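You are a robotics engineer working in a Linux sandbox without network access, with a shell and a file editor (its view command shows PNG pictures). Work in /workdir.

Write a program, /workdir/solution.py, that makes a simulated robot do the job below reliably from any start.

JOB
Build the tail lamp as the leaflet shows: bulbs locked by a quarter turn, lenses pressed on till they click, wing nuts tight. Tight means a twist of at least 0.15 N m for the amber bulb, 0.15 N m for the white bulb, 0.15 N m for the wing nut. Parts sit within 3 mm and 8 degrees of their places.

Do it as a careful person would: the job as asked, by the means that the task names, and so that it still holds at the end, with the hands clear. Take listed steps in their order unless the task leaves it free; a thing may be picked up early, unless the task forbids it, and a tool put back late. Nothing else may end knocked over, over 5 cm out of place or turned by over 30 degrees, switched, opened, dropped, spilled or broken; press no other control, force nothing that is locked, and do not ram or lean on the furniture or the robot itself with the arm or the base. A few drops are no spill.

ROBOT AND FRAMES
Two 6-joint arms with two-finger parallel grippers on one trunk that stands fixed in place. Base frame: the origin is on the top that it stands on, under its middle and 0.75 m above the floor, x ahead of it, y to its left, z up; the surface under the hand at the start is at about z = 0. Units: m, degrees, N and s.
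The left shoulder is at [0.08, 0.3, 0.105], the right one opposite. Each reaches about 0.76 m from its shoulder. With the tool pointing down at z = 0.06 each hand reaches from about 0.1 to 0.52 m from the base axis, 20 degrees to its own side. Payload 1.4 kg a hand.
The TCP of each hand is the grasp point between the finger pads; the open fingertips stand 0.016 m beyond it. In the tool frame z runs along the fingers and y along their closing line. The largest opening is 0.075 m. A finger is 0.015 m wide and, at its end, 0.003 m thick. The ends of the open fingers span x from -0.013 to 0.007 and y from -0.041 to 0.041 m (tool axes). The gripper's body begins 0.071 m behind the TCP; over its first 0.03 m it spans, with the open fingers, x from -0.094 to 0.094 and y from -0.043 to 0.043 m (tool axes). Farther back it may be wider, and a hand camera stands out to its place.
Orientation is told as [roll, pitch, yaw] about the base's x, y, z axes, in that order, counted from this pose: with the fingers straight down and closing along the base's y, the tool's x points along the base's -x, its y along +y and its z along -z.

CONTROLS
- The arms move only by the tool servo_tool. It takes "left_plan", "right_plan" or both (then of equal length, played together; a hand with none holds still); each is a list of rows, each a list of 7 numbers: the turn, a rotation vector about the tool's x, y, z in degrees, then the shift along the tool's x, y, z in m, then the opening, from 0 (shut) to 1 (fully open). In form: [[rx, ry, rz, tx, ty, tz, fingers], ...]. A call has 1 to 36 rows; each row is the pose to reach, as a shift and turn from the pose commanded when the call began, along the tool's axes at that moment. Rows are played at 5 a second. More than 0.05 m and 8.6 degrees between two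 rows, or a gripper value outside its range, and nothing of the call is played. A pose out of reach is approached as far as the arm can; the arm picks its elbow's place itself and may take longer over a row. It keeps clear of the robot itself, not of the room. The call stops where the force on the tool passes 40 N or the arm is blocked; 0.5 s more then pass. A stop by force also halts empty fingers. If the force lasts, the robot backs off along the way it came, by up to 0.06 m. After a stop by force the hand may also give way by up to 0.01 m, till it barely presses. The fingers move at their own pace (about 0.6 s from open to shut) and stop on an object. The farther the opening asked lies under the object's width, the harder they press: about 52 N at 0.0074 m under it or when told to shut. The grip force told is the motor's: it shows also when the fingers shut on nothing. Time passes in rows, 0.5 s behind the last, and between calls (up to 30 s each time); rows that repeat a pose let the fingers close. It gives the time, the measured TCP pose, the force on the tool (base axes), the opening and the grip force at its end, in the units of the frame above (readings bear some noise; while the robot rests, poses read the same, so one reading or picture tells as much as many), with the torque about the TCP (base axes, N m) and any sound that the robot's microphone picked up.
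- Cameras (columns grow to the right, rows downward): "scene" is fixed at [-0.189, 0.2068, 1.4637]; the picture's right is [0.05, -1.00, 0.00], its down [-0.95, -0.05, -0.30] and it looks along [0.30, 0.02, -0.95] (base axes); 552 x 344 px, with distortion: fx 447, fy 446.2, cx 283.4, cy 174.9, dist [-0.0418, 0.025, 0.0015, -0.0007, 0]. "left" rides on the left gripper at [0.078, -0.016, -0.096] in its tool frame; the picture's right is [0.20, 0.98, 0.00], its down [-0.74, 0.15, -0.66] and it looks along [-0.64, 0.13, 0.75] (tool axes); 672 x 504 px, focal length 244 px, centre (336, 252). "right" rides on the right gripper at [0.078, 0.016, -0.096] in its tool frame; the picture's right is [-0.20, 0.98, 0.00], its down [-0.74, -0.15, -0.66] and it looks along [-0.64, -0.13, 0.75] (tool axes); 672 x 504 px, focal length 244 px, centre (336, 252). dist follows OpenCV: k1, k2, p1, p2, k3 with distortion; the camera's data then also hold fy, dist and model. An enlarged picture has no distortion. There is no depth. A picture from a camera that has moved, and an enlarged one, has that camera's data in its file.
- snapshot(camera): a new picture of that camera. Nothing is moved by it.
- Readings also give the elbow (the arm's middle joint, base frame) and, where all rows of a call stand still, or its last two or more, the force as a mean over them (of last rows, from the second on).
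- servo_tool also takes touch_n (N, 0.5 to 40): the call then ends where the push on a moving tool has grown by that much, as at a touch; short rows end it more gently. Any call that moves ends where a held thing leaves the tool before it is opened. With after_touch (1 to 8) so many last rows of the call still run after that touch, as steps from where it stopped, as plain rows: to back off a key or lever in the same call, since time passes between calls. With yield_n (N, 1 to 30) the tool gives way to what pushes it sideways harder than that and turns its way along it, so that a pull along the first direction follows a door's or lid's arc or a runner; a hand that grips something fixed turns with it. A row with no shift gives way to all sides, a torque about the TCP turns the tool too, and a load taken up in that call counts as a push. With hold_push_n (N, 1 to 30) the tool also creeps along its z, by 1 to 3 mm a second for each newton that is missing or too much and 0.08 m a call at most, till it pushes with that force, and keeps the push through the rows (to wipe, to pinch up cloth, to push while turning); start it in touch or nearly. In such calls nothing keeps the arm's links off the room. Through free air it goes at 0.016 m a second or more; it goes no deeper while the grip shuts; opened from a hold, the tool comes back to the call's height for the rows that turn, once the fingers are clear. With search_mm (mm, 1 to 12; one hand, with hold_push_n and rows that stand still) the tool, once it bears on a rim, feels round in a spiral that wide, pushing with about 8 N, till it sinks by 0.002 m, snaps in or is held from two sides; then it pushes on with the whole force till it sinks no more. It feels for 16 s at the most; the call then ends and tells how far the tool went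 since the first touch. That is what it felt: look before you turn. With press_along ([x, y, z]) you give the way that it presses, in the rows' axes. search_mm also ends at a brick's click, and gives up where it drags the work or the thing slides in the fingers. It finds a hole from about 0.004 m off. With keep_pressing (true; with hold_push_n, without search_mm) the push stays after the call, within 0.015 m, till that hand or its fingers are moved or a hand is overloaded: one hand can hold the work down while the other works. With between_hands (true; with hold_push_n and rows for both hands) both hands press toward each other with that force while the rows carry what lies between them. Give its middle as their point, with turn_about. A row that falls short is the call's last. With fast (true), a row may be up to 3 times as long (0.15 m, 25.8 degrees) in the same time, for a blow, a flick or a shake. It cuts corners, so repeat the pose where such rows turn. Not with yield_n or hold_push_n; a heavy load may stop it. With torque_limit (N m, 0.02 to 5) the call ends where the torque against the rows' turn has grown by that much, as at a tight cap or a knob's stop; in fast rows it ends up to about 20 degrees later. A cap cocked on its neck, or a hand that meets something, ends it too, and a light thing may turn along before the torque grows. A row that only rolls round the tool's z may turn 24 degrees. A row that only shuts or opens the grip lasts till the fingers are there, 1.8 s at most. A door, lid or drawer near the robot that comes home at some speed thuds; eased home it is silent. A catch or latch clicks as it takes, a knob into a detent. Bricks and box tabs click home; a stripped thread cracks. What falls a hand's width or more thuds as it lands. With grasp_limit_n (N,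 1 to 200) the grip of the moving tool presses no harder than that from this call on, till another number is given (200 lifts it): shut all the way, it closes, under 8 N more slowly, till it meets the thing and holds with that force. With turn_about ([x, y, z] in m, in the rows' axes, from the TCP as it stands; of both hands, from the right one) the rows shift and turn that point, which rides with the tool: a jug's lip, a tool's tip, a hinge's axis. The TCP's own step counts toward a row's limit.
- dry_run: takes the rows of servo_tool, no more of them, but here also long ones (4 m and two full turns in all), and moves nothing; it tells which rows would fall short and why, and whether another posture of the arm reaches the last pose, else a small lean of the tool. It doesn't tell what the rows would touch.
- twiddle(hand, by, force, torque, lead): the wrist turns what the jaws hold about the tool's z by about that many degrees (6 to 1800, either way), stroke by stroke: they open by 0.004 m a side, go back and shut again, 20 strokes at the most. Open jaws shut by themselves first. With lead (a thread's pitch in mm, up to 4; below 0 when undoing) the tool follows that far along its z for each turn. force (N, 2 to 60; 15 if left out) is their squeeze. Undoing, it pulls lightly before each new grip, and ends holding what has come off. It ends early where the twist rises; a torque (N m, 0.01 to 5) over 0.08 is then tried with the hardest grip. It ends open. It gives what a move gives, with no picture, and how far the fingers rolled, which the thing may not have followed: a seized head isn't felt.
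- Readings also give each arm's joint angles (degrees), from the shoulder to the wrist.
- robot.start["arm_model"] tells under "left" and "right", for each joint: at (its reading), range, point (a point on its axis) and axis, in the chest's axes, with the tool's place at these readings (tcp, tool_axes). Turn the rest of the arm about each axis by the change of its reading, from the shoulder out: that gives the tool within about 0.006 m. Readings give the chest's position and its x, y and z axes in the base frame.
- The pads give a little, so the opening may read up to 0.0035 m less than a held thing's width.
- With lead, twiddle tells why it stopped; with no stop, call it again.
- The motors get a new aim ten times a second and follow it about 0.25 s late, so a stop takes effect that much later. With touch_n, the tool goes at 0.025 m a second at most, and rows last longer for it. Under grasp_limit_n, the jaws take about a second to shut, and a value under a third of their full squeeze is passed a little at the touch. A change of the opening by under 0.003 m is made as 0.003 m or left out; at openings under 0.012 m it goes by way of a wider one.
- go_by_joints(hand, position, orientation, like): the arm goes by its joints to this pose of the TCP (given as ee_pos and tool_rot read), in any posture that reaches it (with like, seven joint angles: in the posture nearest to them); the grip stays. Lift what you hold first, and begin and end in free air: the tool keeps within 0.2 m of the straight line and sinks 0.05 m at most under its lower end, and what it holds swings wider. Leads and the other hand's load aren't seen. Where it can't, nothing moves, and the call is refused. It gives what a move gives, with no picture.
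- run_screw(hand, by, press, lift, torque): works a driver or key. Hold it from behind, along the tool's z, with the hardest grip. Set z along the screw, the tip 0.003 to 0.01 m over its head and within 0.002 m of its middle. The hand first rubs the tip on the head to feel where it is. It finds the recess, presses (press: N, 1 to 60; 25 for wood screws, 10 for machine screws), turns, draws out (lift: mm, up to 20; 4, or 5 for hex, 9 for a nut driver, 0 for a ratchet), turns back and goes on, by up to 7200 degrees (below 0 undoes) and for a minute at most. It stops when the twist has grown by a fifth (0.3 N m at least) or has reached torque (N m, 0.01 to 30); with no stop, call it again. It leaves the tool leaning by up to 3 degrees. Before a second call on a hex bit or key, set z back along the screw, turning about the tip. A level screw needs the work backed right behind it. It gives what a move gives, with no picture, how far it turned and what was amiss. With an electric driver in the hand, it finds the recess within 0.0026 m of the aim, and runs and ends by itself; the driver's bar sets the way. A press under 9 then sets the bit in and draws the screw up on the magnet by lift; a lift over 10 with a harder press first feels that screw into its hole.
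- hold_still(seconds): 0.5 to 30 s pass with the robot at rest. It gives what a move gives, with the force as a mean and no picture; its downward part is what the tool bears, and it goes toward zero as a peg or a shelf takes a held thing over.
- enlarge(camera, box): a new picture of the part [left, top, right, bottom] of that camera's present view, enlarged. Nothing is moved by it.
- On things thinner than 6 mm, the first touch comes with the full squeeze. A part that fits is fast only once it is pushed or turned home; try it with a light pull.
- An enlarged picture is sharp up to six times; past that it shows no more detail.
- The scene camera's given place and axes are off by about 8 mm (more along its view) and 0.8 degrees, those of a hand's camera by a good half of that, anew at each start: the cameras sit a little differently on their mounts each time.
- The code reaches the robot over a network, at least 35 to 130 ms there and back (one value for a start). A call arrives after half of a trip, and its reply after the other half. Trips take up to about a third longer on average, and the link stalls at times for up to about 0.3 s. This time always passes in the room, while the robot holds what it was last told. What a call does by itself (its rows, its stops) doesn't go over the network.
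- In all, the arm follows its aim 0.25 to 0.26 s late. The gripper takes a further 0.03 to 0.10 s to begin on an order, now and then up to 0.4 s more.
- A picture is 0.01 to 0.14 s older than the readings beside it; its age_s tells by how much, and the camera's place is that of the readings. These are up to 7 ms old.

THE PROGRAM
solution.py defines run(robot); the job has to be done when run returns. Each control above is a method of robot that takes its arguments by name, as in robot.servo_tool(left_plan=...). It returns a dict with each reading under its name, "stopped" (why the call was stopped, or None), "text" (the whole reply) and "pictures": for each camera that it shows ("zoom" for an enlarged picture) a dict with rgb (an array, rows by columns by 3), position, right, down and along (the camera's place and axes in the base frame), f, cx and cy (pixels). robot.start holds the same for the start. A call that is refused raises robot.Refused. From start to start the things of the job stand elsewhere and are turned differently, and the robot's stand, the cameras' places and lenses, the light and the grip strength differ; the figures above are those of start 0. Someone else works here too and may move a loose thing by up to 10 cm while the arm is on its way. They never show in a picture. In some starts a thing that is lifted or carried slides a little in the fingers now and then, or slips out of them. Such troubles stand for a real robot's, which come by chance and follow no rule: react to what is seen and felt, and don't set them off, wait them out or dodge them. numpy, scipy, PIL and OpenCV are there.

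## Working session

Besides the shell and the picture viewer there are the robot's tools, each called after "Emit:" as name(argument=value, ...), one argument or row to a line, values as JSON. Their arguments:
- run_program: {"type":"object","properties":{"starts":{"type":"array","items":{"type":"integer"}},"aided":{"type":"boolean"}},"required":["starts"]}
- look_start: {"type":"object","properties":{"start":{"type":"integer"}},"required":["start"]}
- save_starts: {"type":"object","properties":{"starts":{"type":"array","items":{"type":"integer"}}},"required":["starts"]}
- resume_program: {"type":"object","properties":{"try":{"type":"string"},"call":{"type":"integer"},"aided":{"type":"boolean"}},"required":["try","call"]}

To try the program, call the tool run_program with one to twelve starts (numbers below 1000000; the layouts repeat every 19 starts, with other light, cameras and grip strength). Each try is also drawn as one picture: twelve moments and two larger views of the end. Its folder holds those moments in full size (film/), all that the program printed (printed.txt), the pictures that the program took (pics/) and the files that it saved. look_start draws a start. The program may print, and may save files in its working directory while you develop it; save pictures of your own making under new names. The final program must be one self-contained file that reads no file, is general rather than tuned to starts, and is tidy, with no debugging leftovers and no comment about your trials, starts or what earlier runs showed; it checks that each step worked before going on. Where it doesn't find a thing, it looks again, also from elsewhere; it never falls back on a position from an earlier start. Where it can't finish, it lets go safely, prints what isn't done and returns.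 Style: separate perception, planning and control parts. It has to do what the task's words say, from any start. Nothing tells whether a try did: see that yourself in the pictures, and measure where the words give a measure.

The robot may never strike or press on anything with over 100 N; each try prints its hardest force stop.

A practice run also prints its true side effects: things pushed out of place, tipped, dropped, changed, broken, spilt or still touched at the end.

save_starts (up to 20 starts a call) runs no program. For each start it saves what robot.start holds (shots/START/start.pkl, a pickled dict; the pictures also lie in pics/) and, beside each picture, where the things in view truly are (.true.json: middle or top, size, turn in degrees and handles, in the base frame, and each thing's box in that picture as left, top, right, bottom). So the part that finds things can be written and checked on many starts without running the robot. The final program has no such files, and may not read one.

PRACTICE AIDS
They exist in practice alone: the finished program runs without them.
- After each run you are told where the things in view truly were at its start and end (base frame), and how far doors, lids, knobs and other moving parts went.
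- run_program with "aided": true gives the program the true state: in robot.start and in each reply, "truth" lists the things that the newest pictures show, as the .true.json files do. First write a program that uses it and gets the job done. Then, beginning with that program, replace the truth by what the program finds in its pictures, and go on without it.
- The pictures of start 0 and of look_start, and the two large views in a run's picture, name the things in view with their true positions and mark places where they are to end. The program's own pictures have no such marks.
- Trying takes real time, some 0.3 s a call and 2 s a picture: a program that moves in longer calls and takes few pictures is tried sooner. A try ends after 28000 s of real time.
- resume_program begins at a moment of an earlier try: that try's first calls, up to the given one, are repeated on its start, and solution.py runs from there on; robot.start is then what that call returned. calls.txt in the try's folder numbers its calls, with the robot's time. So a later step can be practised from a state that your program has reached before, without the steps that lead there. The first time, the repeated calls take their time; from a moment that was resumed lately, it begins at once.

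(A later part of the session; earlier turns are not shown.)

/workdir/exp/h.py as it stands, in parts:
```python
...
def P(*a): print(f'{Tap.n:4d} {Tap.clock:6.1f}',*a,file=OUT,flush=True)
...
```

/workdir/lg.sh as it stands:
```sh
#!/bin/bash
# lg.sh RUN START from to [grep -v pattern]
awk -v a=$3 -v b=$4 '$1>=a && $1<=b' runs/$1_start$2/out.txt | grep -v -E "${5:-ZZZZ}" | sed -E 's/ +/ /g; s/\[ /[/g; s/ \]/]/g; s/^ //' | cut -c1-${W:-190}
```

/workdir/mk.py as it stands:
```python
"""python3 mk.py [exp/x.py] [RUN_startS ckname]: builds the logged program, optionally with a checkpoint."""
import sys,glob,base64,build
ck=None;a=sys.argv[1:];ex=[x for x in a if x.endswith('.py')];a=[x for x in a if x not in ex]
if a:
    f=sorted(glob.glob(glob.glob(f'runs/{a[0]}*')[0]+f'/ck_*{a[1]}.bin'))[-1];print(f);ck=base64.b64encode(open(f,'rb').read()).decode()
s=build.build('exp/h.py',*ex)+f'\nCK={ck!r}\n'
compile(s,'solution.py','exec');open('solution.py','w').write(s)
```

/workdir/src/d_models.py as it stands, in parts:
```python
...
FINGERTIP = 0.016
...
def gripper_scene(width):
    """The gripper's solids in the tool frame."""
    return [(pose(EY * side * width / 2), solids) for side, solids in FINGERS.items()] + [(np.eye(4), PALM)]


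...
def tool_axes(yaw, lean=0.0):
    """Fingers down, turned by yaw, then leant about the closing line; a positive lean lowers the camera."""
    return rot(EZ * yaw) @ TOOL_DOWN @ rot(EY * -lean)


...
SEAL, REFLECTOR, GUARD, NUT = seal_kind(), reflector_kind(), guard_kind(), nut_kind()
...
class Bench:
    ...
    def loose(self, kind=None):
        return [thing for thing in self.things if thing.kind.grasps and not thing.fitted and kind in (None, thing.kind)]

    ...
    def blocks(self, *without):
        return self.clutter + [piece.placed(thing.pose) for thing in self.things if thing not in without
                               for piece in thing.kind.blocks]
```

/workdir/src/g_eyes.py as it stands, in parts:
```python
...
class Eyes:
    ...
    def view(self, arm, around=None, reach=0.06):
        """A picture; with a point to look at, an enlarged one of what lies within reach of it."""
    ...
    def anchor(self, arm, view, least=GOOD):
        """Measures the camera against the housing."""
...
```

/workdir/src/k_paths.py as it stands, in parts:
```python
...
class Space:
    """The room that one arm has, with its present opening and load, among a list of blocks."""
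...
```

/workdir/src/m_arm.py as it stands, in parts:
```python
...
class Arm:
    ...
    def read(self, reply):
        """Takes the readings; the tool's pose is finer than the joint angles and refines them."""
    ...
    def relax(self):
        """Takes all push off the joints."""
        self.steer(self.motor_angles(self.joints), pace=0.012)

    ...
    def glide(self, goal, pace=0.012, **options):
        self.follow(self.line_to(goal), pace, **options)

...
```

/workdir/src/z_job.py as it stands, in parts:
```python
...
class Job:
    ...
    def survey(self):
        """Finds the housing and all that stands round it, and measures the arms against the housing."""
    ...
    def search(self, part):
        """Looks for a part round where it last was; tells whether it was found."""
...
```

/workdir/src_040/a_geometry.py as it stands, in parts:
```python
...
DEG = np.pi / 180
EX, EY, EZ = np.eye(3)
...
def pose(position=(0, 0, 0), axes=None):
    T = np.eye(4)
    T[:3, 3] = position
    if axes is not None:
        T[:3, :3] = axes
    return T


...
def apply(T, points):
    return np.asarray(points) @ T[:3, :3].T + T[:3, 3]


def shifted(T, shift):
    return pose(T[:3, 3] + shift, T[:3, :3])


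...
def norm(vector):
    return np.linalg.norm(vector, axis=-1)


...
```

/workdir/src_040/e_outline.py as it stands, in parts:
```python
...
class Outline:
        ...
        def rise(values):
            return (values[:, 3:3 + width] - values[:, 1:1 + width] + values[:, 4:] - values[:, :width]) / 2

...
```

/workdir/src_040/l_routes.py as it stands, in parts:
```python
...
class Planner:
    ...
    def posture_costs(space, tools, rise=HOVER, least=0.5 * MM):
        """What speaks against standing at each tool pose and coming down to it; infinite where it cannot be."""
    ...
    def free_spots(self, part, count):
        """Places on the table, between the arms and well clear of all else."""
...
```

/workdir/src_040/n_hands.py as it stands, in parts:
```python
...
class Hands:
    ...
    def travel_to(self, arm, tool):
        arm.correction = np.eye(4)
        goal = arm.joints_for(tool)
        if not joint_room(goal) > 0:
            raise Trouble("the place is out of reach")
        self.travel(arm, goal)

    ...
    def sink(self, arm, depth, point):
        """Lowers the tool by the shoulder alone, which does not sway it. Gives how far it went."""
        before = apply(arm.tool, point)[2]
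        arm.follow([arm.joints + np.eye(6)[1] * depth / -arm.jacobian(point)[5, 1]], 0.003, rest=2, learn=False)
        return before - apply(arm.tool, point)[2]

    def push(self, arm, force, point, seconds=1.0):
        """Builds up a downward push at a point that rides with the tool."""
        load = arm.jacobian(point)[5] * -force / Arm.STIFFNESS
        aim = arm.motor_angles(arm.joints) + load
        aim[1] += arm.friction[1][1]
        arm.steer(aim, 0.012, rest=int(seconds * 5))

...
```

```bash
cd /workdir && cat > t58.py <<'EOF'
import glob,re,sys,numpy as np
f=lambda s,k:np.array(re.search(k+r' \[([^\]]*)\]',s)[1].split(),float)
rows=[]
for d in sum([sorted(glob.glob(f'runs/{r}_start*')) for r in sys.argv[1:]],[]):
    L=open(d+'/out.txt').read().split('\n')
    for i,l in enumerate(L):
        if '>> perform HOP wing nut' in l and 'final=False' in l:
            g=int(re.search(r' g(\d+)',l)[1]);r=dict(id=d[5:8]+' '+d[14:]+' '+l.split()[0],g=g,res='?',fit='',w=0,tcp=0,sink='',goal=0,mid=0,lf='')
            for x in L[i+1:i+40]:
                if 'fit wing' in x and not r['fit']: r['fit']=' '.join(x.split()[4:])
                elif 'fit wing' in x: r['lf']+=' '+x.split()[5]
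                if 'ST sink' in x and not r['w']: r['sink']='F%.1f sl%.1f'%(f(x,'F')[2],f(x,'slack')[1])
                if ' come_down' in x and 'ST' not in x and '->' in x:
                    a=re.findall(r'\[([^\]]*)\]',x);r['goal']=np.array(a[1].split(),float);r['mid']=np.array(a[0].split(),float)
                if 'ST come_down' in x: r['tcp']=f(x,'tcp')
                if 'ST close_on' in x: r['w']=float(re.search(r' w (\S+)',x)[1]);r['tcp2']=f(x,'tcp')
                if '!! perform' in x: r['res']=x.split('perform')[1][:45];break
                if ' put_down' in x and '->' in x: r['res']='ok';break
            if np.ndim(r['tcp']): rows.append(r)
for r in sorted(rows,key=lambda r:r['g']):
    print(r['id'],'g%d'%r['g'],'z %.1f plan %.1f'%(r['tcp'][2],r['goal'][5]),r['sink'],'w',r['w'],'mv',np.round(r['tcp2']-r['tcp'],1) if r['w'] else '',re.sub(' +',' ',r['fit']),'|',r['lf'],r['res'].replace('stopped in ','').replace('(left hand): the held thing','').replace('(right hand): the held thing',''))
EOF
python3 t58.py 039 040 041
```

```text
039 66 976 g8 z 19.8 plan 16.6 F4.4 sl2.1 w 30.8 mv [-1.3 -1.1  0. ] 159 0.77 [ 0.07 -0.16 0.66 -2.01 0.54 -0.5 ] |  0.46 0.46 ok
040 61 801 g8 z 21.0 plan 16.6 F4.6 sl1.7 w 30.2 mv [ 0.6  1.4 -0.1] 154 0.67 [10.9 -6.67 -1.29 -2.48 0.28 -2.35] |  0.46 0.58 ok
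040 67 1132 g8 z 19.7 plan 16.6 F4.0 sl2.0 w 0 mv  159 0.72 [-14.03 -9.16 -0.82 -0.95 -0.42 0.56] |   the fingers closed to 12 mm on the wing nut
041 57 362 g8 z 17.5 plan 16.6 F4.5 sl1.0 w 30.3 mv [-0.6  1.   0.6] 149 0.85 [-5.52 8.55 -3.77 -2.26 1.98 0.6 ] |  0.45 0.47  row 7 (right hand): the held thin
041 64 204 g8 z 17.9 plan 16.6 F4.8 sl1.1 w 30.3 mv [0.5 1.  0. ] 159 0.59 [ 0.14 -18.37 -0.9 0.34 -1.84 1.19] |  0.55 0.59  row 6 (right hand): the held thin
041 68 465 g8 z 19.3 plan 16.6 F4.6 sl1.8 w 30.4 mv [-0.3 -0.3  0.1] 151 0.85 [ 9.68 4.92 1.08 -2.1 -0.18 -1.41] |  0.43 0.47  row 6 
039 51 938 g9 z 18.2 plan 16.5 F3.9 sl1.5 w 30.8 mv [-1.4 -0.2 -0.1] 137 0.78 [-0.97 11.1 -0.33 1.07 0.53 -0.87] |  0.49 0.51 ok
040 60 668 g9 z 17.1 plan 16.5 F4.3 sl1.2 w 30.9 mv [ 2.8 -1.5  0. ] 136 0.82 [ 0.02 -0.16 -0.29 -0. 0.25 0.04] |  0.76 0.78 ok
040 60 881 g9 z 17.1 plan 16.5 F5.1 sl1.2 w 30.4 mv [ 2.6 -0.7 -0.2] 137 0.83 [ 0.05 0.17 0.92 1.42 0.51 -0.25] |  0.53 0.55 ok
040 61 661 g9 z 17.2 plan 16.5 F2.0 sl1.0 w 31.0 mv [ 1.5 -0.7 -0.3] 137 0.88 [-0.07 -0.07 -0.63 -1.3 -1.26 -1.57] |  0.69 0.74 ok
040 62 642 g9 z 17.0 plan 16.5 F4.1 sl1.1 w 31.1 mv [-0.5 -1.5  0.1] 134 0.92 [-0.22 0.15 0.05 0.46 -0.09 0.6 ] |  0.75 0.77 ok
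040 62 749 g9 z 17.4 plan 16.5 F4.5 sl1.1 w 30.7 mv [-1.5 -1.  -0.2] 134 0.87 [-9.06 16.04 -0.34 -0.42 -0.31 0.24] |  0.54 0.52 ok
040 64 656 g9 z 17.5 plan 16.5 F3.9 sl1.0 w 30.9 mv [ 1.   0.7 -0.1] 140 0.75 [ 0.01 -0.12 0.39 -0.14 -0.69 -0.36] |  0.51 0.51 ok
040 64 889 g9 z 18.3 plan 16.5 F2.1 sl1.2 w 31.1 mv [ 0.7 -0.2  0. ] 140 0.74 [ 0.04 -0.7 -1.21 -1.09 1.21 -0.63] |  0.53 0.77 ok
040 67 707 g9 z 17.9 plan 16.5 F3.8 sl1.3 w 30.2 mv [ 0.  -0.3  0. ] 129 0.56 [ -0.4 -29.62 1.25 1.4 0.26 0.19] |  0.5 0.52  row 5 
040 67 738 g9 z 17.3 plan 16.5 F2.0 sl1.3 w 30.8 mv [ 0.1  0.6 -0.2] 133 0.86 [ 4.47 -8.33 -0.06 -0.2 -0.75 0.5 ] |  0.5 0.37 ok
040 68 776 g9 z 18.8 plan 16.5 F2.4 sl1.4 w 31.0 mv [0.  0.2 0. ] 136 0.83 [-0.06 0.14 -0.84 0.51 0.8 -0.02] |  0.7 0.57 ok
040 68 1010 g9 z 16.3 plan 16.5 F3.3 sl1.1 w 31.0 mv [ 0.7 -0.1 -0.1] 136 0.86 [-0.15 0.28 -0.86 -0.73 -1.41 0.5 ] |  0.73 0.75 ok
040 69 928 g9 z 17.4 plan 16.5 F4.4 sl1.2 w 30.2 mv [ 2.6  0.  -0.3] 121 0.57 [ 0.11 30.29 -0.65 -0.37 -1.5 -0.36] |  0.53 0.57 ok
041 57 122 g9 z 16.5 plan 16.5 F2.0 sl0.4 w 30.9 mv [0.5 0.6 0. ] 138 0.83 [-0.12 0.21 0.15 0.11 0.76 0.47] |  0.76 0.59 ok
041 60 173 g9 z 17.0 plan 16.5 F2.6 sl1.0 w 31.2 mv [ 1.  -0.9 -0.2] 136 0.84 [-0.03 -0.14 -0.16 0.11 0.18 0.01] |  0.77 0.76 ok
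041 60 382 g9 z 17.0 plan 16.5 F2.2 sl0.6 w 30.9 mv [-0.1  0.   0.1] 137 0.88 [ 0.01 0.17 -0.69 0.18 0.98 -0.52] |  0.73 0.77 ok
041 61 168 g9 z 17.6 plan 16.5 F2.2 sl1.0 w 31.0 mv [-0.7  0.1 -1.1] 136 0.88 [ 0.02 0.23 -0.69 -0.94 -0.99 -0.71] |  0.73 0.56 ok
041 61 436 g9 z 16.3 plan 16.5 F1.5 sl0.6 w 0 mv  139 0.52 [-0.04 -1.98 0.52 -1.51 1.05 0.63] |   the fingers closed to 8 mm on the wing nut
041 61 559 g9 z 16.9 plan 16.5 F2.9 sl0.9 w 31.0 mv [0.1 0.3 0. ] 136 0.91 [ 4.71 -3.59 1.11 -0.09 2.13 -0.31] |  0.53 0.65 ok
041 62 159 g9 z 16.7 plan 16.5 F3.2 sl0.9 w 31.1 mv [-0.4 -0.6 -0.2] 134 0.93 [-0.16 0.04 0.31 -0.03 0.89 -0.33] |  0.78 0.76 ok
041 67 124 g9 z 18.3 plan 16.5 F2.7 sl1.4 w 31.0 mv [ 0.4 -0.3  0. ] 138 0.82 [-0.04 -0.12 -0.02 -0.2 0.19 0.01] |  0.75 0.78 ok
041 67 388 g9 z 17.0 plan 16.5 F3.6 sl0.8 w 30.8 mv [ 0.9  0.8 -0.3] 139 0.74 [-1.52 16.71 0.21 0.48 -1.3 0.55] |  0.48 0.53 ok
041 68 214 g9 z 16.6 plan 16.5 F3.4 sl0.8 w 31.0 mv [ 1.2 -0.3  0. ] 136 0.86 [-0.12 0.38 -1.04 0.11 -1.39 0.93] |  0.65 0.68 ok
041 69 404 g9 z 15.3 plan 16.5 F2.2 sl0.6 w 28.6 mv [0.1 2.9 1.8] 144 0.61 [ -0.12 -18.56 -0.48 -0.39 -0.31 2.23] |   row 1 (right hand): the held thin
039 66 704 g10 z 18.3 plan 17.1 F2.8 sl1.4 w 30.8 mv [ 0.2 -0.1  0. ] 148 0.84 [ 0.76 1.29 -1.56 0.01 2.57 0.09] |  0.35 0.4 ok
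040 57 821 g10 z 18.1 plan 17.1 F5.8 sl1.6 w 31.3 mv [ 1.4  0.7 -0.2] 141 0.84 [ 0.09 0.23 -0.4 -0.31 0.02 -0.5 ] |  0.34 0.37 ok
040 69 675 g10 z 16.8 plan 17.1 F3.0 sl1.4 w 31.1 mv [0.4 0.1 0. ] 158 0.71 [-8.28 15.56 2.37 -1.16 -2.29 0.44] |  0.35 0.26 ok
041 57 320 g10 z 18.5 plan 17.1 F4.7 sl1.5 w 29.9 mv [ 0.6  0.5 -0.1] 154 0.75 [-5.64 -9. -0.02 0.49 0.14 -0.44] |   row 4 
041 61 479 g10 z 16.1 plan 17.1 F0.7 sl1.1 w 30.7 mv [0.  0.1 0. ] 143 0.83 [-4.23 -7.59 0.01 0.46 0.2 1.42] |  0.35 0.42 ok
041 61 531 g10 z 18.3 plan 17.1 F2.4 sl1.5 w 30.2 mv [0.3 0.  0. ] 141 0.7 [-5.64 -9.59 0.39 0.24 -0.33 -0.81] |  0.39 0.49  row 6 
041 67 360 g10 z 20.4 plan 17.1 F7.2 sl2.1 w 0 mv  150 0.67 [-4.62 7.79 -1.11 -0.84 -0.14 -2.65] |   the fingers closed to 0 mm on the wing nut
041 68 178 g10 z 17.7 plan 17.1 F2.3 sl1.7 w 31.0 mv [ 0.5 -0.4 -0.3] 141 0.81 [-0.75 1.86 -0.2 -0.42 0.23 0.02] |  0.49 0.28 ok
041 69 176 g10 z 17.4 plan 17.1 F4.5 sl1.5 w 30.4 mv [-0.8 -1.1  0.2] 149 0.8 [ 0.26 -12.27 0.58 -1.2 -1.81 0.19] |  0.34 0.3 ok
039 51 668 g11 z 16.9 plan 17.0 F0.9 sl1.0 w 30.6 mv [ 0.2  0.3 -0.6] 137 0.52 [-0.06 17.95 0.32 0.28 -1.27 2.15] |  0.24 0.39 ok
040 57 589 g11 z 17.2 plan 17.0 F2.4 sl0.7 w 30.9 mv [1.2 0.4 0. ] 137 0.83 [-0.15 0.32 -0.3 -0.48 -0.26 -0.27] |  0.69 0.5 ok
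041 62 440 g11 z 17.5 plan 17.0 F4.3 sl1.5 w 29.6 mv [ 1.3 -2.4  0.7] 137 0.88 [ 9.29 -15.9 -0.13 -0.24 0.27 -0.17] |   row 3 
041 64 401 g11 z 18.2 plan 17.0 F2.8 sl1.2 w 30.9 mv [ 1.5 -0.6 -0.3] 137 0.84 [ 0.06 -0.27 -1.1 -1.19 2.33 -0.81] |  0.72 0.39 ok
039 66 954 g12 z 18.6 plan 17.5 F5.9 sl1.4 w 30.8 mv [-0.8 -0.2  0. ] 147 0.72 [ 6.18 -1.27 -0.4 -0.47 -0.38 -0.44] |  0.71 0.77 ok
040 67 1110 g12 z 18.7 plan 17.5 F5.7 sl1.3 w 31.2 mv [-0.1  0.8 -0.2] 149 0.72 [-2.99 -0.47 -0.27 -0.3 0.35 -0.19] |  0.63 0.71 ok
041 67 341 g12 z 17.6 plan 17.5 F4.9 sl1.1 w 31.4 mv [-0.4  0.3 -0.1] 149 0.72 [-3.19 -0.53 -0.11 -0.53 0.04 0.28] |  0.64 0.77 ok
041 68 498 g12 z 18.0 plan 17.5 F3.0 sl1.3 w 30.4 mv [0.6 1.  0.1] 146 0.73 [15.55 -8.22 0.22 -0.28 -0.73 -0.74] |  0.48 0.48  row 5 (right hand): the held thin
039 51 636 g14 z 17.2 plan 17.0 F3.3 sl1.2 w 31.0 mv [-0.4  1.3 -0.1] 142 0.68 [-0.34 0.04 0.32 0.88 0.37 -1.06] |  0.56 0.65 ok
040 67 681 g14 z 16.3 plan 17.0 F2.8 sl1.1 w 31.2 mv [0.1 0.2 0.1] 144 0.67 [-0.64 -1.58 -0.92 -0.08 0.27 -0.02] |  0.46 0.63 ok
040 69 657 g14 z 17.4 plan 17.0 F3.3 sl1.4 w 31.1 mv [ 0.2 -0.4 -1. ] 143 0.73 [-0.19 -0.67 -1.25 -0.29 -1.2 -0.92] |  0.45 0.56 ok
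041 57 302 g14 z 16.9 plan 17.0 F2.2 sl0.7 w 31.1 mv [ 0.3 -0.2  0. ] 144 0.59 [-0.66 -1.6 1. -0.06 -0.3 -0.48] |  0.57 0.69 ok
041 61 461 g14 z 16.6 plan 17.0 F2.4 sl1.4 w 30.7 mv [-0.1  0.  -1.2] 139 0.57 [-4.36 -8.1 -1.05 -0.26 -0.65 0.36] |  0.52 0.58 ok
041 61 513 g14 z 18.3 plan 17.0 F2.9 sl1.5 w 31.0 mv [-0.5  0.6 -1.5] 144 0.67 [ 0.04 0.18 0.91 0.28 -0.2 -0.99] |  0.52 0.68 ok
041 68 421 g14 z 19.1 plan 17.0 F2.7 sl1.3 w 30.4 mv [ 0.  -0.1 -0.1] 143 0.64 [-14.82 -9.98 -0.13 0.25 -0.13 -0.85] |   row 5 (right hand): the held thin
041 68 447 g14 z 17.3 plan 17.0 F1.6 sl1.2 w 30.4 mv [ 0.2 -1.  -0.1] 140 0.69 [-13.55 -11.96 0.06 0.26 0.37 -0.21] |  0.35 0.4 ok
041 69 158 g14 z 16.4 plan 17.0 F1.9 sl1.1 w 31.1 mv [-0.2 -0.2 -0.1] 143 0.78 [-0.04 0.28 -1.33 1.04 -0.93 -0.36] |  0.58 0.54 ok
040 62 730 g15 z 17.0 plan 17.0 F3.0 sl1.3 w 31.1 mv [ 0.6 -1.  -0.2] 144 0.77 [ 0.54 0.52 -0.96 0.29 0.45 -0.49] |  0.79 0.88 ok
041 62 422 g15 z 17.1 plan 17.0 F4.0 sl1.5 w 31.1 mv [ 0.9 -0.7  0. ] 142 0.79 [ 0.66 0.69 -1.35 0.55 -0.82 -0.7 ] |  0.76 0.91 ok
040 61 778 g16 z 18.6 plan 17.4 F1.1 sl1.4 w 31.0 mv [ 0.1 -0.1 -1.1] 139 0.83 [-0.35 -0.28 0.36 0.61 0.28 0.18] |  0.65 0.44 ok
040 69 905 g16 z 17.3 plan 17.4 F3.9 sl0.8 w 31.1 mv [ 0.3 -0.8  0.1] 140 0.75 [-0.01 0.04 -0.21 0.54 0.66 0.17] |  0.66 0.43 ok
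041 57 341 g16 z 17.1 plan 17.4 F2.0 sl0.8 w 30.4 mv [ 0.7 -1.5 -0.2] 145 0.72 [-17.9 -2.09 0.24 -0.45 0.99 0.27] |  0.53 0.57 ok
041 61 405 g16 z 18.1 plan 17.4 F0.7 sl1.2 w 30.7 mv [-0.1  0.  -0.1] 140 0.71 [-0.31 -0.23 0.02 -0.16 0.2 -0.01] |  0.53 0.43 ok
041 64 182 g16 z 18.5 plan 17.4 F2.5 sl1.4 w 30.9 mv [-0.4  0.5 -1.8] 140 0.81 [ 0.05 -0.07 0.27 -0.1 1.29 0.14] |  0.63 0.48 ok
041 69 382 g16 z 17.0 plan 17.4 F2.3 sl0.9 w 31.1 mv [ 0.1 -0.1 -0.1] 139 0.75 [ 0.05 0.03 -0.1 -0.66 0.83 0.19] |  0.69 0.51 ok
```

```bash
cd /workdir && cat > exp/p1.py <<'EOF'
def experiment(job):
    job.survey();pl=job.planner
    dummy=job.bench.loose(NUT)[0]
    for arm in job.arms.values():
        arm.opening=0.012
        spots=pl.free_spots(dummy,6)
        leans=(0,15,-15,26,-26,36,-36)
        best=None
        for spot in spots:
            for yaw in np.arange(12)*30*DEG:
                tools=np.array([pose(spot*(1,1,0)+EZ*.012-R[:,2]*FINGERTIP,R) for R in [tool_axes(yaw,l*DEG) for l in leans]])
                arm.correction=np.eye(4)
                c=pl.posture_costs(Space(arm,pl.blocks(),.012),tools).sum()+20*norm(spot)
                if best is None or c<best[0]: best=(c,tools)
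        if not np.isfinite(best[0]): continue
        for l,tool in zip(leans,best[1]):
            job.hands.travel_to(arm,shifted(tool,EZ*.02));arm.glide(tool,.008)
            f=job.eyes.anchor(arm,job.eyes.view(arm))
            job.hands.sink(arm,.016,EZ*FINGERTIP);job.hands.push(arm,3,EZ*FINGERTIP,.4)
            pts=np.vstack([apply(arm.tool@T,s[0].points) for T,s in gripper_scene(arm.width)[:2]])
            P('TOUCH',arm.side,l,'anch',f and f.count,'tip %.2f'%(apply(arm.tool,EZ*FINGERTIP)[2]*1e3),'low %.2f'%(pts[:,2].min()*1e3),'lean %.1f bank %.1f'%(np.degrees(np.arcsin(-arm.tool[2,0])),np.degrees(np.arcsin(arm.tool[2,1]))))
            arm.relax();job.hands.rise(arm,.03)
EOF
python3 mk.py exp/p1.py
```

```text
(no output)
```

Emit:
run_program(
  starts=[57,61,67],
)

```text
start 57: the program ran to its end; ended at 230 s after 140 calls; force stops 0; side effects: none; picture: runs/042_start57/film.png
truly, at the start (base frame, m): lens seal middle [0.455, 0.395, 0.014], turned -90.0 degrees; reflector middle [0.351, 0.49, 0.007], turned -100.0 degrees; reflector middle [0.21, 0.266, 0.007], turned 179.0 degrees; reflector middle [0.16, 0.436, 0.007], turned 134.0 degrees; wire guard middle [0.451, 0.079, 0.032], turned -80.0 degrees; amber bulb middle [0.094, 0.636, 0.011], turned 148.0 degrees; white bulb middle [0.311, 0.694, 0.011], turned 123.0 degrees; white bulb middle [0.43, 0.61, 0.011], turned 125.0 degrees; amber lens middle [0.164, 0.014, 0.026], turned 111.0 degrees; red lens middle [0.268, -0.103, 0.026], turned -57.0 degrees; white lens middle [0.278, 0.065, 0.026], turned -52.0 degrees; wing nut middle [0.231, 0.211, 0.007], turned -154.0 degrees; wing nut middle [0.149, 0.177, 0.007], turned -26.0 degrees; slider block middle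 [0.42, -0.245, 0.009], turned -90.0 degrees; boot band middle [0.4, -0.345, 0.005], turned -90.0 degrees; slider block middle [0.36, -0.245, 0.009], turned -90.0 degrees
truly, at the end (base frame, m): lens seal middle [0.455, 0.395, 0.014], turned -90.0 degrees; reflector middle [0.351, 0.49, 0.007], turned -100.0 degrees; reflector middle [0.21, 0.266, 0.007], turned 179.0 degrees; reflector middle [0.16, 0.436, 0.007], turned 134.0 degrees; wire guard middle [0.451, 0.079, 0.032], turned -80.0 degrees; amber bulb middle [0.094, 0.636, 0.011], turned 148.0 degrees; white bulb middle [0.43, 0.61, 0.011], turned 125.0 degrees; amber lens middle [0.164, 0.014, 0.026], turned 111.0 degrees; red lens middle [0.268, -0.103, 0.026], turned -57.0 degrees; white lens middle [0.278, 0.065, 0.026], turned -52.0 degrees; wing nut middle [0.231, 0.211, 0.007], turned -154.0 degrees; wing nut middle [0.149, 0.177, 0.007], turned -26.0 degrees; rubber boot middle [0.28, -0.35, 0.025], turned -90.0 degrees; striped drive cup middle [0.37, -0.695, 0.04], turned -90.0 degrees; boot band middle [0.4, -0.345, 0.005], turned -90.0 degrees; cross pin middle [0.281, -0.245, 0.015], turned -90.0 degrees

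start 61: the program ran to its end; ended at 241 s after 143 calls; force stops 0; side effects: none; picture: runs/042_start61/film.png
truly, at the start (base frame, m): lens seal middle [0.455, 0.195, 0.014], turned -90.0 degrees; reflector middle [0.376, 0.28, 0.007], turned 146.0 degrees; reflector middle [0.111, 0.023, 0.007], turned 127.0 degrees; reflector middle [0.169, 0.102, 0.007], turned 70.0 degrees; wire guard middle [0.445, -0.063, 0.032], turned -96.0 degrees; amber bulb middle [0.193, 0.227, 0.011], turned 152.0 degrees; white bulb middle [0.33, 0.375, 0.027], turned -90.0 degrees; white bulb middle [0.441, 0.396, 0.011], turned 93.0 degrees; amber lens middle [0.231, -0.156, 0.026], turned 92.0 degrees; red lens middle [0.44, -0.288, 0.026], turned -5.0 degrees; white lens middle [0.342, -0.177, 0.026], turned -115.0 degrees; wing nut middle [0.226, -0.054, 0.007], turned -28.0 degrees; wing nut middle [0.153, -0.153, 0.007], turned -46.0 degrees; slider block middle [0.42, -0.445, 0.009], turned -90.0 degrees; slider block middle [0.36, -0.445, 0.009], turned -90.0 degrees; cross pin middle [0.281, -0.445, 0.015], turned -90.0 degrees
truly, at the end (base frame, m): lens seal middle [0.455, 0.195, 0.014], turned -90.0 degrees; reflector middle [0.376, 0.28, 0.007], turned 146.0 degrees; reflector middle [0.111, 0.023, 0.007], turned 127.0 degrees; reflector middle [0.169, 0.102, 0.007], turned 70.0 degrees; wire guard middle [0.445, -0.063, 0.032], turned -96.0 degrees; amber bulb middle [0.193, 0.227, 0.011], turned 152.0 degrees; white bulb middle [0.33, 0.375, 0.027], turned -90.0 degrees; white bulb middle [0.441, 0.396, 0.011], turned 93.0 degrees; amber lens middle [0.231, -0.156, 0.026], turned 92.0 degrees; white lens middle [0.342, -0.177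, 0.026], turned -115.0 degrees; wing nut middle [0.226, -0.054, 0.007], turned -28.0 degrees; wing nut middle [0.153, -0.153, 0.007], turned -46.0 degrees; rubber boot middle [0.28, -0.55, 0.025], turned -90.0 degrees; cross pin middle [0.281, -0.445, 0.015], turned -90.0 degrees; slider block middle [0.36, -0.445, 0.009], turned -90.0 degrees; boot band middle [0.4, -0.545, 0.005], turned -90.0 degrees

start 67: the program ran to its end; ended at 352 s after 196 calls; force stops 0; side effects: none; picture: runs/042_start67/film.png
truly, at the start (base frame, m): lens seal middle [0.455, -0.005, 0.014], turned -90.0 degrees; reflector middle [0.11, -0.025, 0.007], turned 73.0 degrees; reflector middle [0.462, 0.148, 0.007], turned 5.0 degrees; reflector middle [0.205, 0.067, 0.007], turned -129.0 degrees; wire guard middle [0.457, -0.313, 0.032], turned 99.0 degrees; amber bulb middle [0.348, 0.321, 0.011], turned 102.0 degrees; white bulb middle [0.334, 0.073, 0.011], turned -90.0 degrees; white bulb middle [0.413, 0.21, 0.011], turned -93.0 degrees; amber lens middle [0.13, -0.421, 0.026], turned -135.0 degrees; red lens middle [0.324, -0.44, 0.026], turned -126.0 degrees; white lens middle [0.357, -0.344, 0.026], turned -74.0 degrees; wing nut middle [0.231, -0.058, 0.007], turned 161.0 degrees; wing nut middle [0.144, -0.194, 0.007], turned 100.0 degrees; tail lamp leaflet middle [0.613, -0.058, 0.133], turned -89.0 degrees; slider block middle [0.42, -0.645, 0.009], turned -90.0 degrees; slider block middle [0.36, -0.645, 0.009], turned -90.0 degrees
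truly, at the end (base frame, m): lens seal middle [0.455, -0.005, 0.014], turned -90.0 degrees; reflector middle [0.113, -0.025, 0.007], turned 69.0 degrees; reflector middle [0.462, 0.148, 0.007], turned 5.0 degrees; reflector middle [0.205, 0.067, 0.007], turned -129.0 degrees; wire guard middle [0.457, -0.313, 0.032], turned 99.0 degrees; amber bulb middle [0.348, 0.321, 0.011], turned 102.0 degrees; white bulb middle [0.334, 0.073, 0.011], turned -90.0 degrees; white bulb middle [0.413, 0.21, 0.011], turned -93.0 degrees; amber lens middle [0.13, -0.421, 0.026], turned -135.0 degrees; red lens middle [0.324, -0.44, 0.026], turned -126.0 degrees; white lens middle [0.357, -0.344, 0.026], turned -74.0 degrees; wing nut middle [0.228, -0.069, 0.009], turned 177.0 degrees; wing nut middle [0.144, -0.194, 0.007], turned 100.0 degrees; cross pin middle [0.281, -0.645, 0.015], turned -90.0 degrees; slider block middle [0.36, -0.645, 0.009], turned -90.0 degrees; pressure plate middle [0.265, 0.745, 0.01], turned -90.0 degrees
```

```bash
cd /workdir && grep -h TOUCH runs/042_start*/out.txt | awk '{print $5,$4,$6,$7,$8,$9,$10,$11,$12,$13,$14,$15}' | sort -n | column -t; ./lg.sh 042 67 60 200 'fit|sink|ST push' | head -60
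```

```text
62 76.5 find_housing . -> True
62 76.5 look_for leaflet . . -> leaflet[289 61 132]
62 76.5 look_for guard . . -> guard[128 -193 32]
62 76.5 look_for bulb holder . . -> bulb holder[0 291 8]
62 76.5 look_for seal rest . . -> seal rest[126 116 6]
62 76.5 look_for seal . . -> seal[126 115 14]
62 76.5 look_for amber lens . . -> amber lens[-200 -302 25]
62 76.5 look_for red lens . . -> red lens[-6 -321 25]
62 76.5 look_for white lens . . -> white lens[28 -226 25]
62 76.5 look_for reflector . . -> reflector[-220 95 7]
62 76.5 look_for reflector . . -> reflector[-125 186 7]
62 76.5 look_for reflector . . -> reflector[133 265 7]
62 76.5 look_for amber bulb . . -> amber bulb[21 437 11]
62 76.5 look_for white bulb . . -> white bulb[4 193 11]
62 76.5 look_for white bulb . . -> white bulb[84 327 11]
62 76.5 look_for wing nut . . -> wing nut[-186 -73 6]
62 76.5 look_for wing nut . . -> wing nut[-99 62 7]
93 167.9 push left 3 . 0.4 -> None
93 167.9 TOUCH left 0 anch 387 tip 1.34 low 1.12 lean -0.0 bank -1.6
100 178.8 push left 3 . 0.4 -> None
100 178.8 TOUCH left 15 anch 457 tip 2.82 low 1.67 lean 14.8 bank -1.5
107 190.6 push left 3 . 0.4 -> None
107 190.6 TOUCH left -15 anch 351 tip 3.32 low 2.05 lean -16.3 bank -1.5
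114 202.8 push left 3 . 0.4 -> None
114 202.8 TOUCH left 26 anch 404 tip 3.94 low 2.11 lean 26.9 bank -1.1
121 215.4 push left 3 . 0.4 -> None
121 215.4 TOUCH left -26 anch 424 tip 4.41 low 2.52 lean -27.6 bank -0.9
128 228.2 push left 3 . 0.4 -> None
128 228.2 TOUCH left 36 anch 392 tip 4.60 low 2.25 lean 36.5 bank -1.1
135 241.2 push left 3 . 0.4 -> None
135 241.2 TOUCH left -36 anch 428 tip 13.96 low 11.36 lean -37.9 bank 1.2
146 266.3 push right 3 . 0.4 -> None
146 266.3 TOUCH right 0 anch 308 tip 0.88 low 0.27 lean -3.0 bank 3.0
153 277.3 push right 3 . 0.4 -> None
153 277.3 TOUCH right 15 anch 274 tip 1.63 low 0.40 lean 12.7 bank 3.0
160 288.5 push right 3 . 0.4 -> None
160 288.5 TOUCH right -15 anch 368 tip 2.53 low 1.12 lean -18.1 bank 1.6
167 300.4 push right 3 . 0.4 -> None
167 300.4 TOUCH right 26 anch 261 tip 4.75 low 2.61 lean 24.9 bank 4.2
174 312.2 push right 3 . 0.4 -> None
174 312.2 TOUCH right -26 anch 384 tip 3.80 low 1.69 lean -30.1 bank 1.5
181 324.6 push right 3 . 0.4 -> None
181 324.6 TOUCH right 36 anch 225 tip 5.60 low 2.89 lean 35.9 bank 4.0
188 337.6 push right 3 . 0.4 -> None
188 337.6 TOUCH right -36 anch 369 tip 21.22 low 17.98 lean -44.7 bank 0.5
191 341.5 back_off right -> None
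191 341.5 ST back_off r tcp [-116.7 -68.8 60.] w 12.0 slack [-0. 0. -0. -0.1 0. -0.] F [-0.6 0.3 -0.2] T [-0.01 -0.01 0.01]
195 350.3 back_off left -> None
195 350.3 ST back_off l tcp [-167.3 622.9 161.1] w 11.8 slack [0. -0. -0. -0. -0. -0.1] F [0.7 0.5 0.7] T [-0.01 -0.04 -0.02]
196 351.7 END rss 341 real 226 cpu 30 {'snapshot': [48.0, 30.0, 0.0], 'go_by_joints': [9.0, 4.0, 8.0], 'servo_tool': [137.0, 153.0, 343.0], 'enlarge': [2.0, 1.0, 0.0]}bash: column: command not found
```

```bash
cd /workdir && cat > t59.py <<'EOF'
import glob,re,sys,numpy as np
f=lambda s,k:np.array(re.search(k+r' ?\[([^\]]*)\]',s)[1].split(),float)
R=[]
for d in sum([sorted(glob.glob(f'runs/{r}_start*')) for r in sys.argv[1:]],[]):
    L=open(d+'/out.txt').read().split('\n')
    for i,l in enumerate(L):
        if '>> perform HOP wing nut' in l and 'final=True' in l:
            ex=[x for x in L[i-4:i] if 'fit wing' in x][-1];fits=[];G=None
            for x in L[i+1:i+60]:
                if 'fit wing' in x: fits.append(x)
                if 'ST come_down' in x: z=f(x,'tcp')[2]
                if ' come_down' in x and '->' in x: plan=float(re.findall(r'\[([^\]]*)\]',x)[1].split()[5])
                if 'ST push' in x: G=f(x,'load')[5];break
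                if '!!' in x: break
            if G is None: continue
            a,b=f(ex,'')[5],f(fits[0],'')[5];g=re.search(r' g(\d+)',l)[1]
            R.append((a,b,G));print(d[14:],l.split()[0],'g'+g,'ex %.1f cd %.1f G %.1f dz %.1f'%(a,b,G,z-plan),' '.join(x.split()[5]+'/%.1f'%f(x,'')[5] for x in fits[1:5]))
R=np.array(R);print(np.corrcoef(R.T));print(np.linalg.lstsq(np.c_[R[:,:2],np.ones(len(R))],R[:,2],rcond=None)[0],R.std(0))
EOF
python3 t59.py 041; cat show.py | head -40
```

```text
57 142 g0 ex 1.1 cd -0.9 G 43.6 dz 0.1 0.59/0.2 0.69/1.0 0.77/0.3 0.74/1.7
57 202 g2 ex -0.1 cd -0.2 G 44.4 dz -0.3 0.67/0.1 0.73/1.0 0.65/0.1 0.73/0.8
57 253 g1 ex -0.1 cd 0.8 G 45.8 dz -0.1 0.85/0.1 0.83/-0.2 0.8/0.1 0.8/-0.2
60 192 g0 ex -1.2 cd -0.4 G 44.5 dz -0.4 0.71/-0.4 0.71/-0.6 0.74/-0.4 0.73/-0.6
60 241 g2 ex -1.2 cd -0.7 G 44.5 dz -0.4 0.71/-0.0 0.75/0.8 0.67/-0.0 0.77/0.9
60 296 g3 ex -0.5 cd 0.6 G 45.2 dz 0.6 0.72/0.2 0.62/0.3 0.73/0.2 0.73/0.1
60 400 g1 ex -0.4 cd 1.9 G 47.0 dz 1.6 0.69/-0.1 0.77/-1.1 0.56/-0.1 0.56/-1.1
60 481 g0 ex -1.1 cd -1.1 G 40.4 dz 0.8 0.75/-0.4 0.75/-0.6 0.81/-0.3 0.7/-0.3
60 537 g2 ex 0.3 cd -1.9 G 44.8 dz -0.1 0.65/-0.1 0.78/0.9 0.64/-0.1 0.79/0.6
61 192 g0 ex 1.6 cd -0.2 G 44.6 dz 0.2 0.81/-0.3 0.81/-0.0 0.77/-0.3 0.74/-0.3
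61 255 g2 ex -1.0 cd -1.8 G 45.6 dz 0.2 0.64/0.2 0.73/1.4 0.6/0.2 0.75/1.9
61 321 g1 ex 0.7 cd 0.1 G 45.1 dz -0.3 0.84/0.2 0.82/-0.1 0.82/0.2 0.58/-1.0
61 578 g1 ex 0.2 cd 0.7 G 45.0 dz 0.6 0.67/0.1 0.49/-0.9 0.68/-0.0 0.48/-0.7
61 651 g2 ex -0.2 cd -0.1 G 43.5 dz -0.4 0.67/0.4 0.76/1.8 0.63/0.3 0.71/1.6
61 712 g3 ex -0.1 cd -0.5 G 44.7 dz -0.5 0.72/0.1 0.7/-0.1 0.7/0.2 0.51/0.6
62 180 g0 ex 1.0 cd 0.3 G 44.8 dz 0.8 0.7/-0.3 0.65/-0.4 0.72/-0.3 0.76/-0.8
62 252 g3 ex 1.1 cd 0.2 G 44.8 dz 0.4 0.62/0.2 0.61/-0.1 0.74/0.2 0.74/-0.0
62 362 g1 ex 0.5 cd 1.2 G 45.8 dz -0.3 0.82/-0.3 0.81/-1.0 0.67/-0.3 0.68/-0.7
62 464 g0 ex -0.6 cd 0.3 G 44.3 dz -0.3 0.78/0.1 0.89/-0.8 0.67/0.1 0.84/-0.6
62 526 g1 ex 0.5 cd 0.5 G 45.2 dz 2.2 0.75/0.1 0.6/-0.6 0.75/0.0 0.66/-0.5
62 587 g2 ex -1.1 cd -1.3 G 44.1 dz -0.5 0.77/0.3 0.86/0.7 0.77/0.3 0.88/1.4
64 233 g1 ex -0.3 cd 0.6 G 44.8 dz 0.2 0.84/-1.3 0.5/-3.0 0.68/-1.3 0.63/-2.1
64 305 g0 ex -0.5 cd -1.1 G 43.5 dz 0.9 0.66/0.0 0.63/0.3 0.74/0.1 0.72/0.1
64 359 g2 ex 0.6 cd -1.2 G 42.9 dz -0.2 0.62/-0.0 0.75/1.0 0.61/-0.0 0.72/0.7
64 421 g1 ex 1.4 cd 0.3 G 44.1 dz -0.2 0.64/0.1 0.64/-0.4 0.66/0.1 0.63/-0.3
64 503 g0 ex -1.6 cd -1.2 G 39.9 dz 0.9 0.66/0.2 0.74/0.9 0.71/0.2 0.73/1.4
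64 681 g3 ex -0.9 cd 0.4 G 44.4 dz 0.4 0.68/0.3 0.66/0.7 0.67/0.2 0.5/2.4
64 758 g3 ex -0.6 cd -0.4 G 45.2 dz 2.9 0.67/0.3 0.53/2.8 0.69/0.3 0.65/0.1
67 153 g0 ex -0.8 cd -0.2 G 43.7 dz 0.2 0.74/-0.2 0.72/-0.2 0.69/-0.2 0.7/-0.4
67 219 g0 ex -1.3 cd 0.5 G 44.8 dz -0.4 0.7/0.1 0.74/0.2 0.7/0.1 0.69/0.0
67 284 g1 ex -1.0 cd -1.0 G 44.1 dz 1.6 0.78/0.0 0.8/-0.1 0.66/0.1 0.67/-0.2
67 406 g0 ex 1.1 cd -1.7 G 42.9 dz 0.0 0.65/0.1 0.77/0.7 0.76/0.1 0.83/0.5
67 465 g2 ex 0.4 cd 1.5 G 46.6 dz 0.4 0.77/-0.2 0.82/-0.9 0.79/-0.2 0.85/-0.9
67 525 g1 ex -0.2 cd 0.3 G 45.0 dz -1.0 0.62/0.2 0.54/-1.2 0.61/0.2 0.55/-0.9
68 237 g1 ex -0.5 cd 0.9 G 46.0 dz 2.0 0.77/-0.0 0.8/-0.3 0.81/-0.1 0.82/-0.8
68 310 g2 ex -1.3 cd -2.2 G 45.3 dz 1.7 0.61/0.2 0.75/2.4 0.6/0.2 0.77/2.1
68 369 g4 ex 0.1 cd 0.4 G 46.3 dz -0.2 0.74/-0.1 0.9/1.4 0.77/-0.0 0.82/0.9
68 528 g0 ex -0.7 cd -1.3 G 43.3 dz 0.4 0.75/-0.2 0.79/0.6 0.76/-0.2 0.79/0.1
68 599 g0 ex -0.6 cd -1.1 G 43.1 dz 0.1 0.66/0.0 0.75/0.3 0.7/0.0 0.74/0.4
68 661 g1 ex 0.1 cd 0.1 G 43.7 dz 0.2 0.76/-0.7 0.69/-1.9 0.77/-0.8 0.67/-2.2
69 198 g0 ex -0.6 cd -1.2 G 43.4 dz 0.4 0.67/-0.1 0.71/-0.2 0.76/-0.1 0.75/-0.8
69 266 g2 ex -1.6 cd -2.0 G 42.8 dz 1.0 0.72/0.1 0.77/0.1 0.69/-0.0 0.77/0.9
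69 324 g1 ex -0.2 cd 1.4 G 45.3 dz 0.4 0.81/-0.5 0.79/-1.8 0.83/-0.6 0.69/-2.5
69 430 g1 ex 0.8 cd -0.2 G 44.5 dz -1.1 0.77/0.1 0.75/-0.7 0.76/0.1 0.48/-1.1
69 503 g0 ex -0.9 cd -1.6 G 42.4 dz 0.4 0.59/-0.2 0.72/-0.3 0.64/-0.2 0.65/-0.6
69 564 g0 ex -0.3 cd 0.2 G 44.9 dz 0.4 0.75/-0.3 0.81/-1.1 0.73/-0.4 0.8/-1.6
[[1.         0.3012839  0.26471932]
 [0.3012839  1.         0.61129003]
 [0.26471932 0.61129003 1.        ]]
[ 0.14704336  0.79456401 44.60833409] [0.81291667 0.99275485 1.34931194]
"""python3 show.py RUN START cols scale n1 n2-n3 ... [raw] -> tmp/a.png : recorded pictures with the fitted outlines"""
from lib import *
ALLK={k.name:k for k in STOCK+[LAMP]}
def records(run,s): return pickle.load(open(f'/workdir/runs/{run}_start{s}/rec.pkl','rb'))
def view_of(run,s,r):
    rgb=cv2.imread(f'/workdir/runs/{run}_start{s}/r{r["n"]:04d}.jpg')[...,::-1]
    return View(dict(rgb=rgb,f=r['f'],cx=r['c'][0]+.5,cy=r['c'][1]+.5),r['cam'],[(a,eval(b)) for a,b in r['grip']])
def scene_of(r): return [(a,eval(b)) for a,b in r['scene']]
def pic(run,s,n,R=None,raw=False):
    R=[r for r in (R or records(run,s)) if r['n']==n];v=view_of(run,s,R[0]);sc=672/v.rgb.shape[1]
    im=cv2.resize(v.rgb.astype(np.uint8),None,fx=sc,fy=sc,interpolation=cv2.INTER_CUBIC);last={}
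    for r in R:
        k=(r['name'],tuple(np.round(r['T'][:3,3],2)))
        if k not in last or r['score']>last[k]['score']+.15: last[k]=r
    for r in last.values():
        if not raw: draw(view_of(run,s,r),r['out'],eval(r['solids']),scene_of(r),sc,im=im)
    cv2.putText(im,f'{s}:{n} '+' '.join(f"{r['name'][:9]} {r['score']:.2f}" for r in last.values()),(3,18),0,.6,(255,0,255),2);return im
if __name__=='__main__':
    a=sys.argv[1:];raw='raw' in a;a=[x for x in a if x!='raw'];run,s0,cols,sc=a[0],a[1],int(a[2]),float(a[3]);ims=[]
    for p in a[4:]:
        s=s0
        if ':' in p: s,p=p.split(':')
        R=records(run,s);lo,hi=map(int,(p.split('-')*2)[:2])
        ims+=[pic(run,s,n,R,raw) for n in sorted({r['n'] for r in R if lo<=r['n']<=hi})]
    grid(ims,cols,sc=sc);print(len(ims))
```

```bash
cd /workdir && W=230 ./lg.sh 041 64 503 545 'settle|ST (line|goes|come|close)' | sed -E 's/slack.*load/load/' | cut -c1-150 | head -48; python3 show.py 041 64 3 0.7 513-530 
```

```text
503 814.8 fit wing_nut 123 0.79 [-0.07 0.05 -0.36 -0.5 0.9 -1.65]
503 814.8 next_move -> HOP wing nut[-115 -61 9] right g0 final=True cost 0.7 to [0. 0. -60. 0. -126. 43.] q [72. 27. 96. 57. 1. -49.]
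503 814.8 >> perform HOP wing nut[-115 -61 9] right g0 final=True cost 0.7 to [0. 0. -60. 0. -126. 43.] q [72. 27. 96. 57. 1. -49.] wing nut y-0.126
506 819.5 fit wing_nut 114 0.78 [-0.06 -0.01 -0.05 -0.27 -0.16 -1.2]
508 823.0 come_down right wing nut[-116 -61 9] [155.5 -90.6 0. -115.1 -61.5 19.] 0.026 -> None
509 824.8 close_on right wing nut[-116 -61 9] . 25 -> None
513 834.3 fit housing 264 0.79 [-0.05 0.08 -0.15 1.62 -1.28 0.16]
514 834.3 fit wing_nut 96 0.66 [0.01 -0.09 0.47 -0.62 -0.17 0.17]
514 834.3 fit wing_nut 100 0.74 [-2.25 -1.35 0.78 -0.9 0.65 0.94]
517 838.1 fit housing 278 0.78 [0.5 -0.4 -0.02 -1.06 1.22 4.4]
518 838.1 fit wing_nut 95 0.71 [-0.13 -0.17 0.54 -0.65 -0.21 0.24]
518 838.1 fit wing_nut 98 0.73 [-0.12 -0.1 0.44 -0.96 0.68 1.35]
524 844.8 fit housing 283 0.81 [0.08 0.05 -0.01 0.06 -0.12 0.25]
525 844.8 fit wing_nut 96 0.66 [-0.23 -0.19 0.49 -0.68 -0.13 0.32]
525 844.8 fit wing_nut 99 0.65 [0.1 0.08 0.2 -1.13 1.17 1.96]
533 853.9 fit housing 282 0.8 [0.1 -0.01 -0.05 0.07 -0.47 -0.]
534 853.9 fit wing_nut 94 0.7 [-0.26 -0.19 0.43 -0.65 -0.25 0.33]
534 853.9 fit wing_nut 99 0.66 [0.1 0.11 0.15 -1.13 1.08 1.96]
535 855.7 line_up right wing nut y-0.126 [0. 0. -60. 3.5 -124. 45.] -> None
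536 857.9 sink right 0.007 . -> 0.006812
536 857.9 ST sink r tcp [3.7 -123.8 60.3] w 12.0 load [-0.8 0.6 -60. 3. -124.8 40.8] raw 46.9 rawtcp 66.5
537 859.1 push right 3 . 0.4 -> None
537 859.1 ST push r tcp [3.1 -123.1 59.5] w 12.0 load [-0.9 0.6 -59.8 2.4 -124.1 39.9] raw 45.9 rawtcp 65.5
539 861.9 gauge right wing nut y-0.126 [0. 0. -60. 0. -126. 45.] -> None
541 864.0 fit housing 341 0.89 [-0.4 0.36 0.16 0.31 -0.75 -3.35]
542 864.0 fit wing_nut 93 0.73 [0.43 0.33 0.28 -0.08 0.12 -0.45]
542 864.0 fit wing_nut 94 0.68 [2.19 1.31 0.05 0.09 -0.44 -1.]
6
```

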